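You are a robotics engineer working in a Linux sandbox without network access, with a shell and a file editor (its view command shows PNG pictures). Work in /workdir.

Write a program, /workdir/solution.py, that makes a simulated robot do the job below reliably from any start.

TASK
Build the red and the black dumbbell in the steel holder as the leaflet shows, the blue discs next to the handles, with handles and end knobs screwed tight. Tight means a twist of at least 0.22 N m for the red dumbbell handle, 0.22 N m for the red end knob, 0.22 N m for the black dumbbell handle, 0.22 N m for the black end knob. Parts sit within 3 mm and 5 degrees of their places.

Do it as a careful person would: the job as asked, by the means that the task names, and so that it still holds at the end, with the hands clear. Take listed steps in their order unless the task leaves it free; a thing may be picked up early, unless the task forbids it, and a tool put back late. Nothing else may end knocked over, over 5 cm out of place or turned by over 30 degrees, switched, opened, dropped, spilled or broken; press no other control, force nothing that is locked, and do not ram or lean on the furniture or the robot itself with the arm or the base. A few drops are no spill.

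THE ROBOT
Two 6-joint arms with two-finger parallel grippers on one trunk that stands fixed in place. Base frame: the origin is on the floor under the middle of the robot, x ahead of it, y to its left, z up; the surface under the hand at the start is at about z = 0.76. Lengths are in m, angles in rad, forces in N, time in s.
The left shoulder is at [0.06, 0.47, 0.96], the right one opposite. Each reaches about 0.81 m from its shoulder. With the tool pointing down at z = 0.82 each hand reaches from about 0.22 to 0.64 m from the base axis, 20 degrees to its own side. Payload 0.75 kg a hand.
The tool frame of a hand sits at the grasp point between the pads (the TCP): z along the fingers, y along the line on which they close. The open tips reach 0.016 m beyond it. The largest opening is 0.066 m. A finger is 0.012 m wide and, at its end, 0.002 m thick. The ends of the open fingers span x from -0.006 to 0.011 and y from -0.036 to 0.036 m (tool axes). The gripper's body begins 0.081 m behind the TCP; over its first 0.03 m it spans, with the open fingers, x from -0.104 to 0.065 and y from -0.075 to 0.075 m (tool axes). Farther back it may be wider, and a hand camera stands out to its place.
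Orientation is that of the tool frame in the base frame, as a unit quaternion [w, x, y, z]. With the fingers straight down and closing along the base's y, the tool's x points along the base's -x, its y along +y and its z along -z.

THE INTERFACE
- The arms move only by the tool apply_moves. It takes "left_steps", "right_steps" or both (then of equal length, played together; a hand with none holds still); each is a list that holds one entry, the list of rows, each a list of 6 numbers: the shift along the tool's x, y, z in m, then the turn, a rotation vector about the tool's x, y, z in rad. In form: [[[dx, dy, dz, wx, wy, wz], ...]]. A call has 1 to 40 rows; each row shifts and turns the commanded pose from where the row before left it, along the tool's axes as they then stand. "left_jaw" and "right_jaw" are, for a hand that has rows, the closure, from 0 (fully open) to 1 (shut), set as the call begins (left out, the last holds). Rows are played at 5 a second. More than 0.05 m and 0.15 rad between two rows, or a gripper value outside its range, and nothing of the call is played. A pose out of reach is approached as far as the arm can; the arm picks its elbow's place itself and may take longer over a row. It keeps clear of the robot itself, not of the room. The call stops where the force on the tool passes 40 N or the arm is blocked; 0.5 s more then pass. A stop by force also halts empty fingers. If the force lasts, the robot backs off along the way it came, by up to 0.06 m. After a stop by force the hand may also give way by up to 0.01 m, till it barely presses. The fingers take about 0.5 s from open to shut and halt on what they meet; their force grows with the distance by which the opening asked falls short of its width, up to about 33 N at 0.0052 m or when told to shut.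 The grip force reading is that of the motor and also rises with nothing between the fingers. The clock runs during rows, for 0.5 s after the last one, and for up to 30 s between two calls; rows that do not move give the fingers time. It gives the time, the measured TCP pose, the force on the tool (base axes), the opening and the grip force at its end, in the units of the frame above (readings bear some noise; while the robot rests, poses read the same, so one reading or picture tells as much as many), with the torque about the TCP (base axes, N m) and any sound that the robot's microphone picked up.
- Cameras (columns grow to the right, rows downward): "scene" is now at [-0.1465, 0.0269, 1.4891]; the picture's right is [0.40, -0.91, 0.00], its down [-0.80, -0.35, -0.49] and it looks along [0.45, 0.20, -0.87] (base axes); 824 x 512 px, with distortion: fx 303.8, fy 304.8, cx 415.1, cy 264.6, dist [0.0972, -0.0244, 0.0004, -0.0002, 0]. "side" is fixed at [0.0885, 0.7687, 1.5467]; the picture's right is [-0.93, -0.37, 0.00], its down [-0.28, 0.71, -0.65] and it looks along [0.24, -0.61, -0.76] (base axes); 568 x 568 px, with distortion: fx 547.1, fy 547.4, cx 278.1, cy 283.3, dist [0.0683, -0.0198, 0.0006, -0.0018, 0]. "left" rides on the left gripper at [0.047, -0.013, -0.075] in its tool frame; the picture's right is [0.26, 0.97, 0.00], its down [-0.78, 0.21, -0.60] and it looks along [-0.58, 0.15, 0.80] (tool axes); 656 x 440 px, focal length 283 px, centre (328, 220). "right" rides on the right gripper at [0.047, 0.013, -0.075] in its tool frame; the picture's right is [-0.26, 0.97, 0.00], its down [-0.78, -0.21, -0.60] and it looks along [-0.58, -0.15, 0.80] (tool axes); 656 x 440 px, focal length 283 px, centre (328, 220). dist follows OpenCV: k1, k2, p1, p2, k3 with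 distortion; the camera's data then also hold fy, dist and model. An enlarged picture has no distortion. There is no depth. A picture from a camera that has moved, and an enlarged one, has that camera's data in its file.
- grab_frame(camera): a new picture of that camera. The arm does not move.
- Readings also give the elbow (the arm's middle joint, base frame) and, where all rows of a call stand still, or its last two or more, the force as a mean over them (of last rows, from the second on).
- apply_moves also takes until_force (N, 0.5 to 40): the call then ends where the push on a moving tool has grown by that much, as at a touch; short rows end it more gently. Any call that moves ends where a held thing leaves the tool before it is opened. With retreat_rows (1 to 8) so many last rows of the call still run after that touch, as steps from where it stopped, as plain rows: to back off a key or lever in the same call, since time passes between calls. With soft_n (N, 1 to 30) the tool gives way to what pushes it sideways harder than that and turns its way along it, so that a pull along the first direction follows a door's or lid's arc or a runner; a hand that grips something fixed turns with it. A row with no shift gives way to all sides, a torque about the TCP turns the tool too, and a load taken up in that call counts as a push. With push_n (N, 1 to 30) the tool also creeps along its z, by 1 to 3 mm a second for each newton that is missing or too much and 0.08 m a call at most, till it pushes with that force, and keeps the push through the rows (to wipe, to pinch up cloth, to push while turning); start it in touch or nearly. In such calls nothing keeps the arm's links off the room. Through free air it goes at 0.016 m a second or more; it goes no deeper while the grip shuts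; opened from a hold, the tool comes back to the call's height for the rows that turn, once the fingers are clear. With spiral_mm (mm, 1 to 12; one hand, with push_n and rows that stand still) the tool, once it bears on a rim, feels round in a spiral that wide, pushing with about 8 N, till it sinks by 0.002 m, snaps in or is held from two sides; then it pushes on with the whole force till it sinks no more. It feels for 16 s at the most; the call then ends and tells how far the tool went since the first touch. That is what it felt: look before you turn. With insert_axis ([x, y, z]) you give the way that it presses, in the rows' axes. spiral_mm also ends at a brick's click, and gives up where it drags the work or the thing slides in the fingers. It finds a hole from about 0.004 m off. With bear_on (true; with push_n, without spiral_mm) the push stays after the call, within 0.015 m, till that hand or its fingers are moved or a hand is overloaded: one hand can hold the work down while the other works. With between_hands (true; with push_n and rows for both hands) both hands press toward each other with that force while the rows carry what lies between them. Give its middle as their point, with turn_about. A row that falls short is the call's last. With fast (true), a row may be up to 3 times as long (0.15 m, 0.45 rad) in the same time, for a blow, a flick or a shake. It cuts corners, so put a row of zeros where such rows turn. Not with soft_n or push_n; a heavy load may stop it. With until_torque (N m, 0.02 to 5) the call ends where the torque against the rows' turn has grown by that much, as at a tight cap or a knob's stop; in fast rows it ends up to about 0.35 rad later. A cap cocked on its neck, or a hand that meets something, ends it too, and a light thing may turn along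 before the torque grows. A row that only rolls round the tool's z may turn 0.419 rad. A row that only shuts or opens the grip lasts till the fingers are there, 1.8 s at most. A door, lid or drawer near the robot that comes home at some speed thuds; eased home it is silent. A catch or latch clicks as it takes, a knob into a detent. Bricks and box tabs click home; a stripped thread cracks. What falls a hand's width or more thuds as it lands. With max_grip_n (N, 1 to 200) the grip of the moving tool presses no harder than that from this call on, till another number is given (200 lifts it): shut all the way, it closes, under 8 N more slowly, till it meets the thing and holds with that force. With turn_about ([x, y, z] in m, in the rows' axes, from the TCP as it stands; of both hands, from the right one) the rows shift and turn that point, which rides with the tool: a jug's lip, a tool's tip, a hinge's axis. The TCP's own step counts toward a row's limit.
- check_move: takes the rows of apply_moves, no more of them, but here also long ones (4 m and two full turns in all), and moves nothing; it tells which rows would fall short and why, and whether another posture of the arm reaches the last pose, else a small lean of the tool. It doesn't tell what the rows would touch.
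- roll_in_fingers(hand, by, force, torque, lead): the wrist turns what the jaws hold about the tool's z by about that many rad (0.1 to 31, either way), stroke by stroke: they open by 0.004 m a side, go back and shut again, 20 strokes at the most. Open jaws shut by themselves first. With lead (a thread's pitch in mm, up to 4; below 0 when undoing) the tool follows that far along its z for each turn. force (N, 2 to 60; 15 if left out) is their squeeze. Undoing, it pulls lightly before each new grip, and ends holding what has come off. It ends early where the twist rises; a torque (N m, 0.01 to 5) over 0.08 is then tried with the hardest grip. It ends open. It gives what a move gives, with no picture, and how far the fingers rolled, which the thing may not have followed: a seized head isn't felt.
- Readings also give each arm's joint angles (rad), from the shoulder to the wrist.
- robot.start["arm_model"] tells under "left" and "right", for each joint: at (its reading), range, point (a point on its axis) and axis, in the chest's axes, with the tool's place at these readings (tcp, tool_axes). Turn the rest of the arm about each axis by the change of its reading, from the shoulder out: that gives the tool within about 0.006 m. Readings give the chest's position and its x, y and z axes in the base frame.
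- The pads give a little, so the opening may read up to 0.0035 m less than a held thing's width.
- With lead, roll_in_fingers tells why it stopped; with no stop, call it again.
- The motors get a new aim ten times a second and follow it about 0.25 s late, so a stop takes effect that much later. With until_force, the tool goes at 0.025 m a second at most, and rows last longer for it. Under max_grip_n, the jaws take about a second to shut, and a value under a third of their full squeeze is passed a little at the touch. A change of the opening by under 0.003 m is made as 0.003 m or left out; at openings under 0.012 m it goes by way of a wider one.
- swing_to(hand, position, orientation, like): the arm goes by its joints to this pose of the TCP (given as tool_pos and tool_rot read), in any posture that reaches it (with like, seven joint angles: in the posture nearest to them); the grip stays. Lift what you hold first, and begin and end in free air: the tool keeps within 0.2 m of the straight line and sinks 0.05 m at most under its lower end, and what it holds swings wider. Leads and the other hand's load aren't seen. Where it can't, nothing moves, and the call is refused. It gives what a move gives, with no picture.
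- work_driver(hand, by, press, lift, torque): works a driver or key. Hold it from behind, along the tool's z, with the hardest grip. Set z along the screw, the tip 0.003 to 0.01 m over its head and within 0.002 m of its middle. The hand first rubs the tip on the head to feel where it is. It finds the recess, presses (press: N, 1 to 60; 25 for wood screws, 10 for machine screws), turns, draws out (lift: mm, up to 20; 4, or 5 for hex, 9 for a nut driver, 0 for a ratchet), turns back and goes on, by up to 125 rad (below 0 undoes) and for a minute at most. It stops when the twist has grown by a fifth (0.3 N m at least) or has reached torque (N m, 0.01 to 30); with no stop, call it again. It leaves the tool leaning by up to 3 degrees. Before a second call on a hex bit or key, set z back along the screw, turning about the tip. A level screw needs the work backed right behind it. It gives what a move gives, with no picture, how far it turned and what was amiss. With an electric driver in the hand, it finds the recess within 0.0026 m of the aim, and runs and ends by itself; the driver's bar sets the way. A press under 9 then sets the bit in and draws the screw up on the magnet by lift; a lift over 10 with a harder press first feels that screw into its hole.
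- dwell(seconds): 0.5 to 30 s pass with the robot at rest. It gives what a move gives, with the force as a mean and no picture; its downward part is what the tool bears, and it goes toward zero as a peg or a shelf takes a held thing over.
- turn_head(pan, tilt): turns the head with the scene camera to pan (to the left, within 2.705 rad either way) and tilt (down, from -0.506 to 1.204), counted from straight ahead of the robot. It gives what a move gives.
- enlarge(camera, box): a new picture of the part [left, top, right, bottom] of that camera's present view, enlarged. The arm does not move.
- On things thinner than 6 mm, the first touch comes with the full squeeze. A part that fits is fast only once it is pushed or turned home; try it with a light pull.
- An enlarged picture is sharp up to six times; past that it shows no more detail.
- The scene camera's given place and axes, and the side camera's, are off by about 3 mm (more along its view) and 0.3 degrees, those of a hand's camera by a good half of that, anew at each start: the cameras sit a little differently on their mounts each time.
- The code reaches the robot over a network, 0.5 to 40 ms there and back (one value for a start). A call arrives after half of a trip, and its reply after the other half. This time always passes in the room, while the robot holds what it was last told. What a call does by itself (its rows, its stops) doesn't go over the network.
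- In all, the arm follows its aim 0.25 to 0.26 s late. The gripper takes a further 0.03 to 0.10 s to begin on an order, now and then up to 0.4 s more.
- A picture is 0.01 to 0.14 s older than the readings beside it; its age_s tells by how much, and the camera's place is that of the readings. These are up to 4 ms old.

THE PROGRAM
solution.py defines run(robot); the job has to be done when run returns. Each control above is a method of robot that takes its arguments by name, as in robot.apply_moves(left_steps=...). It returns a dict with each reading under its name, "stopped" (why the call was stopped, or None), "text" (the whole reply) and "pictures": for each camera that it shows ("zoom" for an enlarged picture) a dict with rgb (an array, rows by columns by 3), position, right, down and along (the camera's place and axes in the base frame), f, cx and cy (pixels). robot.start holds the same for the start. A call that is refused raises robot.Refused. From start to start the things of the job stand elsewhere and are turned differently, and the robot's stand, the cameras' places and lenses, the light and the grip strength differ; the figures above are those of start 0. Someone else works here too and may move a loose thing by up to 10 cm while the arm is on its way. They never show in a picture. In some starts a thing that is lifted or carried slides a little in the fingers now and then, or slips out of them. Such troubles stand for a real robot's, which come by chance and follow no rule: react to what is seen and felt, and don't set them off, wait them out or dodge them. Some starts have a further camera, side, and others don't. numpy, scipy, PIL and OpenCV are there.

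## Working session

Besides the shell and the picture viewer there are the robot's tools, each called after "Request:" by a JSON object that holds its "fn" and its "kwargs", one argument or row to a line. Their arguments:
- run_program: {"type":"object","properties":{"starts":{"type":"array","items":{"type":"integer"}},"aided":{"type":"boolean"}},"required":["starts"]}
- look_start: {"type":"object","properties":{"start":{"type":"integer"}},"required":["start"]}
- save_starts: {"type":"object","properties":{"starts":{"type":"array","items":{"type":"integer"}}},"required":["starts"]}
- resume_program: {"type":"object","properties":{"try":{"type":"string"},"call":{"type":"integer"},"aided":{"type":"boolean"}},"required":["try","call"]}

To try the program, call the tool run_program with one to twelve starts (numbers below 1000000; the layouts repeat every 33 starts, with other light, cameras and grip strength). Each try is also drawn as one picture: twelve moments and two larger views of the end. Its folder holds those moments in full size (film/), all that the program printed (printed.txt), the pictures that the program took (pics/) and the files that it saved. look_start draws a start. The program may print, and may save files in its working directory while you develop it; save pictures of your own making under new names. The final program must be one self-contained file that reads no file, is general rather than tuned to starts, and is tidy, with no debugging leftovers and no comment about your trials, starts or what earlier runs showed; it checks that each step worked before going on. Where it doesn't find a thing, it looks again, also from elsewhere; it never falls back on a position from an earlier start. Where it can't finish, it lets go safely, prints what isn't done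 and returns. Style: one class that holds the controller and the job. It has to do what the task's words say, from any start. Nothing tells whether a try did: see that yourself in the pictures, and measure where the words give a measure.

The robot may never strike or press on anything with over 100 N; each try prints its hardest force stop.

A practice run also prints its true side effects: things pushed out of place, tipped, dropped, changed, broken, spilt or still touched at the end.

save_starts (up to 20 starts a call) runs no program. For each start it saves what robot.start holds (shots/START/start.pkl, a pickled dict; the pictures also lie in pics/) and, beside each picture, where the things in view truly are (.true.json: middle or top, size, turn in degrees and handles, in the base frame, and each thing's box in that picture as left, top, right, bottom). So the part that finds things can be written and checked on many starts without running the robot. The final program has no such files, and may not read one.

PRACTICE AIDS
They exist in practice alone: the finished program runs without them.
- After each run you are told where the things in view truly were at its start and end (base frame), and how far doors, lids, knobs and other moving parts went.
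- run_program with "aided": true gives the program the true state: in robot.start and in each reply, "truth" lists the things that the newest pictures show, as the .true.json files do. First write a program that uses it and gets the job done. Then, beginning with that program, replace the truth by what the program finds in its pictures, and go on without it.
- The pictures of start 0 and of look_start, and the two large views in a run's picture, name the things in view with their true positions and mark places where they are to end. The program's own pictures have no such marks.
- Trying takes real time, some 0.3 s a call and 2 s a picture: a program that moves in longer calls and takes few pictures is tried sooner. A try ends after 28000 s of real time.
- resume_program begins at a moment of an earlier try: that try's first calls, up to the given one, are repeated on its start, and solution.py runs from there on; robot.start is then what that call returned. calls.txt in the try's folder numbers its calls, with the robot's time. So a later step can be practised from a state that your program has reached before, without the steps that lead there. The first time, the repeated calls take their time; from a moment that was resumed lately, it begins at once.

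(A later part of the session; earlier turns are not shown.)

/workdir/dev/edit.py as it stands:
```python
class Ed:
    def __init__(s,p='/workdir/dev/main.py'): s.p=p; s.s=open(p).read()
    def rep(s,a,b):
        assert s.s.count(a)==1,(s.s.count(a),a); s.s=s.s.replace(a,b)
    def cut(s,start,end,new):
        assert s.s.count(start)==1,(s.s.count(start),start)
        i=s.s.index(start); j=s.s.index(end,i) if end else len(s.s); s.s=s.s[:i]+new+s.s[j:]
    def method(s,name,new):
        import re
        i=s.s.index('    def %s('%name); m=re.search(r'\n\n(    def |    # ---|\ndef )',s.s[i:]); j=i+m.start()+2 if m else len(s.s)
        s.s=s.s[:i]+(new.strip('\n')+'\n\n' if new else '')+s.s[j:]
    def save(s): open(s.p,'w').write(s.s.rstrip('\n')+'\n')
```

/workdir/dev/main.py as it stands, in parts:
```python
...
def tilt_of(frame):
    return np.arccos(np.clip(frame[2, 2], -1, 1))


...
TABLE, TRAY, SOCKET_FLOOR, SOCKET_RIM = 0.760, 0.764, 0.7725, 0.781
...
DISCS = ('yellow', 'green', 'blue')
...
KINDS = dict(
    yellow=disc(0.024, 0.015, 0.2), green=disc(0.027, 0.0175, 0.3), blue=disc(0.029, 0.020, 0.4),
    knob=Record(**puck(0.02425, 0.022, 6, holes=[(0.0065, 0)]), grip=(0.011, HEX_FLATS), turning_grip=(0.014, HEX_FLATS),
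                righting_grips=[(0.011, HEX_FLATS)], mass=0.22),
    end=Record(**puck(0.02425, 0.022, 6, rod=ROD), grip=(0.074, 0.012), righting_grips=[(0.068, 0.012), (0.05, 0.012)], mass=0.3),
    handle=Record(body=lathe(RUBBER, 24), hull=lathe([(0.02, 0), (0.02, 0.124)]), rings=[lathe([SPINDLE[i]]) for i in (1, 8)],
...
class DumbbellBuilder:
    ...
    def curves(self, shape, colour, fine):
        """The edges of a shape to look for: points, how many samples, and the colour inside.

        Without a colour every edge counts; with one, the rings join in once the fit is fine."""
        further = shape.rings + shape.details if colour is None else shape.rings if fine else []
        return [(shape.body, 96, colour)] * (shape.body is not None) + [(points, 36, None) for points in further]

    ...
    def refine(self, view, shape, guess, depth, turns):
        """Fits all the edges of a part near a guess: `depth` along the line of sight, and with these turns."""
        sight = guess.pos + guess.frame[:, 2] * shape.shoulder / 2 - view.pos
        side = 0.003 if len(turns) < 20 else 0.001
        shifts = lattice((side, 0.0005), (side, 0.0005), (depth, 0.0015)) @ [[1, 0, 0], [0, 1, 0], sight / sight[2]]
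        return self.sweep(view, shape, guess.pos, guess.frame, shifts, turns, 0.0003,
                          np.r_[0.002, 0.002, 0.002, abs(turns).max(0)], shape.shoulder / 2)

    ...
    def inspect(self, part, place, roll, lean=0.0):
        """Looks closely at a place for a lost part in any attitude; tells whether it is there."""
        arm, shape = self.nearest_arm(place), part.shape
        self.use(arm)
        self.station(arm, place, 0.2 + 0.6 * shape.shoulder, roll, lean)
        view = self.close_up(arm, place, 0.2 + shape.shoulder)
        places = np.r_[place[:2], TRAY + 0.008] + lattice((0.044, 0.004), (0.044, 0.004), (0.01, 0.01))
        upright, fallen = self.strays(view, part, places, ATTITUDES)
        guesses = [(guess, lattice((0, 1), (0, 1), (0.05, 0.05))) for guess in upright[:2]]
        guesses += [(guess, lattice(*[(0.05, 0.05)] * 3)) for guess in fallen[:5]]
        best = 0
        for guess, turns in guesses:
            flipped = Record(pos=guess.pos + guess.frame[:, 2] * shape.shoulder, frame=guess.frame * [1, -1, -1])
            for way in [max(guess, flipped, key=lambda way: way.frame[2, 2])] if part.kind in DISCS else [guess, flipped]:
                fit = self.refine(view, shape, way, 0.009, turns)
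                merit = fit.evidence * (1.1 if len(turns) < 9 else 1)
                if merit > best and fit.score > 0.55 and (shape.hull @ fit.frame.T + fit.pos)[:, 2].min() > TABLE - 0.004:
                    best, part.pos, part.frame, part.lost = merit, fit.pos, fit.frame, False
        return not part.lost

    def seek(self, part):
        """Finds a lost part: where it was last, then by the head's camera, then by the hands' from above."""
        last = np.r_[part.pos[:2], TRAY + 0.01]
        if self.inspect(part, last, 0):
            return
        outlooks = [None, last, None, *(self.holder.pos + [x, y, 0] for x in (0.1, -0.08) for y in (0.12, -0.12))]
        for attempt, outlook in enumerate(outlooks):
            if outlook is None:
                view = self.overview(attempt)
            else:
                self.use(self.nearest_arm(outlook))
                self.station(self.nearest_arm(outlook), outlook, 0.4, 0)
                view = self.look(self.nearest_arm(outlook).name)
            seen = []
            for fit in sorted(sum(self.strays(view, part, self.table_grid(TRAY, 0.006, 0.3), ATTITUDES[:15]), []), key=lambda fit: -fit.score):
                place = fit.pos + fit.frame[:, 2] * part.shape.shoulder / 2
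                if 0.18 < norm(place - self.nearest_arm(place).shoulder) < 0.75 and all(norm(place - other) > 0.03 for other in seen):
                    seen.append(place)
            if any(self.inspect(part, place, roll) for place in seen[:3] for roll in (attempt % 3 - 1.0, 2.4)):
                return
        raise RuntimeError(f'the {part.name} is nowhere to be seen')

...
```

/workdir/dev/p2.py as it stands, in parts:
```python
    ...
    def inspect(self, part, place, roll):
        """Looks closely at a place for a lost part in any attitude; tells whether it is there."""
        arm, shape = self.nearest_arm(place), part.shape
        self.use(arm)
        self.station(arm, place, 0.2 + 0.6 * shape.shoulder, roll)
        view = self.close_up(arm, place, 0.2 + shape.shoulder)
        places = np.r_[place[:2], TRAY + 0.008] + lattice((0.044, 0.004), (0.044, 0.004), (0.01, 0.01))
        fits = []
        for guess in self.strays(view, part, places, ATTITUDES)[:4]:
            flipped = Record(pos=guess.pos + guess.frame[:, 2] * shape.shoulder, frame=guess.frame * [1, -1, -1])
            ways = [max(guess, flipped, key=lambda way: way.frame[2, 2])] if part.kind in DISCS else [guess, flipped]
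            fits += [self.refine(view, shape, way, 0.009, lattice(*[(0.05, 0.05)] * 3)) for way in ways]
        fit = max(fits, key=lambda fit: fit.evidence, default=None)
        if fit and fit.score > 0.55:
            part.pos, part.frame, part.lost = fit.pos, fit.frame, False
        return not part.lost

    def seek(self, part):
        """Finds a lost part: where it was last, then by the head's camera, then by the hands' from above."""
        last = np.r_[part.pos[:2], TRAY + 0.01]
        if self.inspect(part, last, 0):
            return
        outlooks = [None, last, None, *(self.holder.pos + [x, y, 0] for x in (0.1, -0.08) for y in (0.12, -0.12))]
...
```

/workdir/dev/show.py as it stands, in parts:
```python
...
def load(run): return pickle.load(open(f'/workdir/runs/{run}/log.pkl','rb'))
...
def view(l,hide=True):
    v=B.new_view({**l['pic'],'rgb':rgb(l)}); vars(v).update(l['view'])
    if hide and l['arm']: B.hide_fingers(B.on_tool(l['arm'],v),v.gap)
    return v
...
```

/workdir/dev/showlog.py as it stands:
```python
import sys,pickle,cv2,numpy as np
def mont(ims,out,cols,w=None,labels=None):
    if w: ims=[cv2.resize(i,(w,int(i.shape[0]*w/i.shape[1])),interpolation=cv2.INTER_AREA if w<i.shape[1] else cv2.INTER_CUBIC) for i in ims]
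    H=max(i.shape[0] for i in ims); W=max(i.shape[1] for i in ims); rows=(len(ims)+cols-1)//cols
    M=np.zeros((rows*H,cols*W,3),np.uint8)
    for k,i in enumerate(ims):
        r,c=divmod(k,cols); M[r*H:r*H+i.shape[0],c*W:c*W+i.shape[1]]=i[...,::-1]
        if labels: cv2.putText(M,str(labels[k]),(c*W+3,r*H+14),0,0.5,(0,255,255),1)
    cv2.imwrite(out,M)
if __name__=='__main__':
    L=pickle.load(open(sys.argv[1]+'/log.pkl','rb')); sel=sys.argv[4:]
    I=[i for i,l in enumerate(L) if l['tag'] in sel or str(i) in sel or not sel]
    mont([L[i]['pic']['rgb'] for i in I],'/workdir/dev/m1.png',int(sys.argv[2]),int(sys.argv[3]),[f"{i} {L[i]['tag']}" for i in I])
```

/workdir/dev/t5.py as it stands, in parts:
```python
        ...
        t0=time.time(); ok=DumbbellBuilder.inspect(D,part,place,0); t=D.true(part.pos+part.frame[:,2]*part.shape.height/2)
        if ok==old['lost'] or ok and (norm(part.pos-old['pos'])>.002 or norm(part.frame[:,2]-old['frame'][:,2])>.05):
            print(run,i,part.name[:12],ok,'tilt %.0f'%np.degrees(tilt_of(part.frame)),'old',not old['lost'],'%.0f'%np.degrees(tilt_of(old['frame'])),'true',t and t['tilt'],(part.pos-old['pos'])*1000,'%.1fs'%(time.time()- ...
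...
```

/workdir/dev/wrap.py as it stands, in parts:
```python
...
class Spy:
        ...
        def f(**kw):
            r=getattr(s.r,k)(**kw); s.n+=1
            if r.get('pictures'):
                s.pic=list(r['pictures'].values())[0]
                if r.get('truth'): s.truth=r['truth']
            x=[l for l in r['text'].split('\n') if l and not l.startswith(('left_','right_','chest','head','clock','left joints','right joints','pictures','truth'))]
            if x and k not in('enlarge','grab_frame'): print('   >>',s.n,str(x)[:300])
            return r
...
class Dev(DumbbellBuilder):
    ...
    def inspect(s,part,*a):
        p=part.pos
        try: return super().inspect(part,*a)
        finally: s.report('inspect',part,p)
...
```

View /workdir/dev/m1.png

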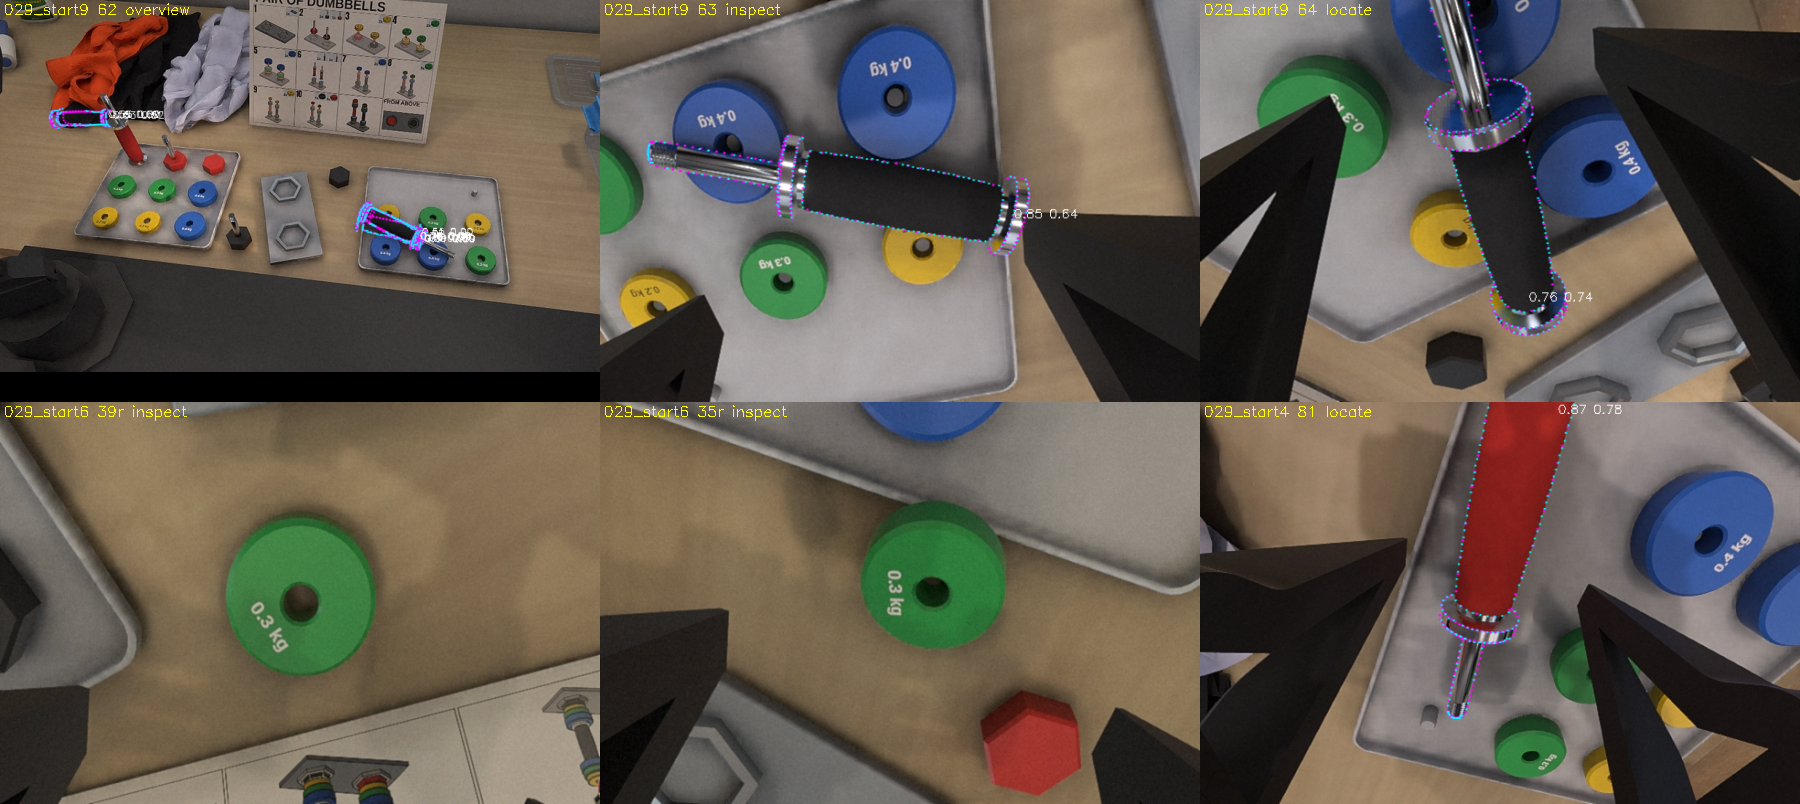

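```bash
cd /workdir; cat > dev/t6.py <<'EOF'
import sys,time,glob; sys.path.insert(0,'/workdir/dev')
from show import *
from wrap import Dev
D=Dev.__new__(Dev); D.robot=Record(truth=None); D.score=0; D.felt=[]; D.use=D.station=lambda *a:None
L=load(sys.argv[1])['log']; i=int(sys.argv[2]); l=L[i]
D.parts=[Record(**p,shape=KINDS[p['kind']]) for p in l['parts']]; part=[p for p in D.parts if p.lost][0]
def show(T):
    for t in T:
        if hasattr(t['out'],'evidence'): o=t['out']; print('  ',t['pos']*1000,o.pos*1000,o.frame[:,2],'%.2f %.0f'%(o.score,o.evidence))
show(l['tracks'])
v=view(l); l['tracks']=[]; D.log=[l]; D.close_up=lambda *a:v; D.nearest_arm=lambda p:l['arm']
ray=v.axes@np.r_[(np.array(v.clear.shape[::-1])/2-v.centre)/v.f,1]; place=v.pos+ray*(TRAY+.012-v.pos[2])/ray[2]; print(place)
print(DumbbellBuilder.inspect(D,part,place,0)); show(l['tracks'])
EOF
python3 dev/t6.py 029_start9 63
```

```text
   [303.19 -94.88 791.89] [303.59 -95.08 790.8 ] [0.4  0.92 0.01] 0.67 52
   [353.22  18.57 792.2 ] [353.06  18.64 792.27] [-0.4  -0.92 -0.01] 0.60 49
   [303.22 -94.89 791.89] [303.58 -95.07 790.8 ] [0.4  0.92 0.01] 0.68 53
   [353.25  18.57 792.06] [353.13  18.61 792.24] [-0.4  -0.92 -0.01] 0.64 59
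   [346.54  18.91 805.94] [347.29  18.92 805.22] [-0.45 -0.86  0.23] 0.35 -12
   [292.06 -84.48 830.74] [293.46 -85.09 828.09] [ 0.47  0.85 -0.25] 0.38 -3
   [296.14 -97.   805.66] [295.7  -96.54 807.72] [ 0.43  0.9  -0.04] 0.45 10
   [348.99  15.78 805.34] [348.57  16.   804.98] [-0.42 -0.91 -0.02] 0.37 -6
[ 0.34 -0.04  0.78]
False
   [298.02 -97.17 800.5 ] [297.32 -97.11 805.78] [ 0.41  0.91 -0.01] 0.42 5
   [348.18  15.99 806.64] [348.31  16.08 805.31] [-0.41 -0.91 -0.02] 0.38 -5
   [299.56 -97.8  798.91] [298.82 -97.58 802.96] [0.4  0.92 0.03] 0.42 3
   [348.04  16.11 805.98] [347.93  16.35 807.26] [-0.39 -0.92 -0.05] 0.38 -5
   [358.27  22.98 779.44] [358.34  23.06 779.44] [-0.44 -0.87  0.22] 0.34 -14
   [299.6  -82.64 815.61] [300.15 -83.43 813.8 ] [ 0.47  0.85 -0.25] 0.42 4
   [354.03  19.63 792.21] [353.58  19.82 793.11] [-0.47 -0.85  0.23] 0.26 -33
   [293.3  -84.9  830.22] [294.16 -85.6  826.56] [ 0.47  0.85 -0.25] 0.37 -6
   [303.62 -92.5  798.9 ] [302.62 -92.21 799.07] [0.36 0.93 0.09] 0.42 4
   [345.78  23.45 813.42] [346.4   23.29 813.86] [-0.35 -0.93 -0.15] 0.43 7
```

```bash
cd /workdir; python3 - <<'EOF'
import sys; sys.path.insert(0,'dev')
from edit import Ed
e=Ed()
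e.cut('''        best = 0
        for guess, turns in guesses:''','''    def seek(''','''        fits = []
        for guess, turns in guesses:
            flipped = Record(pos=guess.pos + guess.frame[:, 2] * shape.shoulder, frame=guess.frame * [1, -1, -1])
            for way in [max(guess, flipped, key=lambda way: way.frame[2, 2])] if part.kind in DISCS else [guess, flipped]:
                fit = self.refine(view, shape, way, 0.018, turns)
                fit.evidence *= 1.1 if len(turns) < 9 else 1
                if (shape.hull @ fit.frame.T + fit.pos)[:, 2].min() > TABLE - 0.004:
                    fits.append(fit)
        best = max(fits, key=lambda fit: fit.evidence, default=None)
        if best and best.score > 0.55 and (part.kind in DISCS or all(
                fit.evidence < best.evidence - 6 for fit in fits if fit.frame[:, 2] @ best.frame[:, 2] < 0)):
            part.pos, part.frame, part.lost = best.pos, best.frame, False
        return not part.lost

''')
e.rep("[(points, 36, None) for points in further]","[(points, 72 if np.ptp(points[:, 2]) else 36, None) for points in further]")
e.save()
s=open('dev/t5.py').read()
s=s.replace("        if ok==old['lost']","        F=[t['out'] for t in l['tracks'] if hasattr(t['out'],'evidence')]; b=max(F,key=lambda f:f.evidence,default=None); mg=b and b.evidence-max([f.evidence for f in F if f.frame[:,2]@b.frame[:,2]<0],default=-99)\n        if ok and (b.score<.65 or mg<15) or not ok and b and b.score>.45: print('   ',run,i,part.name[:12],ok,'%.2f margin %.0f tilt %.0f'%(b.score,mg,np.degrees(tilt_of(b.frame))))\n        if ok==old['lost']")
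open('dev/t5.py','w').write(s)
EOF
(python3 dev/t5.py 029_start0 029_start3 029_start4 > /tmp/a.txt &  python3 dev/t5.py 029_start6 029_start7 029_start9 > /tmp/b.txt; wait); cat /tmp/a.txt /tmp/b.txt; python3 dev/t3.py 027_start19 027_start2 | cut -c1-200
```

```text
    029_start0 27 black knob True 0.81 margin 7 tilt 0
    029_start3 29 red handle False 0.50 margin 27 tilt 70
    029_start4 40 red knob False 0.80 margin 2 tilt 90
029_start4 40 red knob False tilt 0 old True 90 true None [ -5.68  18.72 -20.23] 4.4s
    029_start4 48 red knob True 0.85 margin 11 tilt 90
    029_start4 56 red knob True 0.83 margin 7 tilt 90
    029_start6 27 red knob True 0.84 margin 12 tilt 0
029_start9 25 black knob True tilt 180 old True 174 true None [-0.36  0.46  2.16] 5.1s
    029_start9 33 black knob True 0.92 margin 14 tilt 0
029_start9 33 black knob True tilt 0 old True 12 true None [-3.04  3.89  3.58] 4.8s
    029_start9 37 black knob True 0.90 margin 13 tilt 0
029_start9 37 black knob True tilt 0 old True 15 true None [-3.61  4.77  6.74] 5.1s
    029_start9 63 black handle False 0.50 margin 23 tilt 91
029_start9 63 black handle False tilt 0 old True 90 true None [ 95.61  40.79 -28.24] 5.8s
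029_start9 74 green disc o True tilt 0 old True 44 true 0 [-4.81  6.1   1.23] 3.3s
9 10 10 9 9 10 10 10 10 10 10 8 10 9 6 9 10 5 10 10 027_start19 103 tip 0.57 old 0.46 [0.95 0.03 0.  ]
027_start19 hold scores min 0.75 med 0.90
10 5 9 7 10 9 10 7 10 10 10 9 10 10 9 7 10 9 8 10 027_start2 hold scores min 0.73 med 0.90
```

```bash
cd /workdir; ls; ls dev; wc dev/main.py; cat solution.py
```

```text
dev
pics
runs
shots
solution.py
start0
__pycache__
base.py
bias.py
bias2.py
cal.py
col.py
dims.py
drops.py
edit.py
exp.py
fit2.py
fit3.py
hd.py
kin.py
last.py
lib.py
m1.png
m2.png
main.py
main_v0.py
main_v1.py
main_v2.py
montage.py
multi.py
p1.py
p2.py
plans.py
pnp.py
rings.py
show.py
showlog.py
stats.py
stiff.py
t1.py
t2.py
t3.py
t4.py
t5.py
t6.py
vis.py
wrap.py
 1447 10156 83924 dev/main.py
import sys; sys.path.insert(0,'/workdir/dev')
from drops import *
def run(robot): go(robot,job=job)
```

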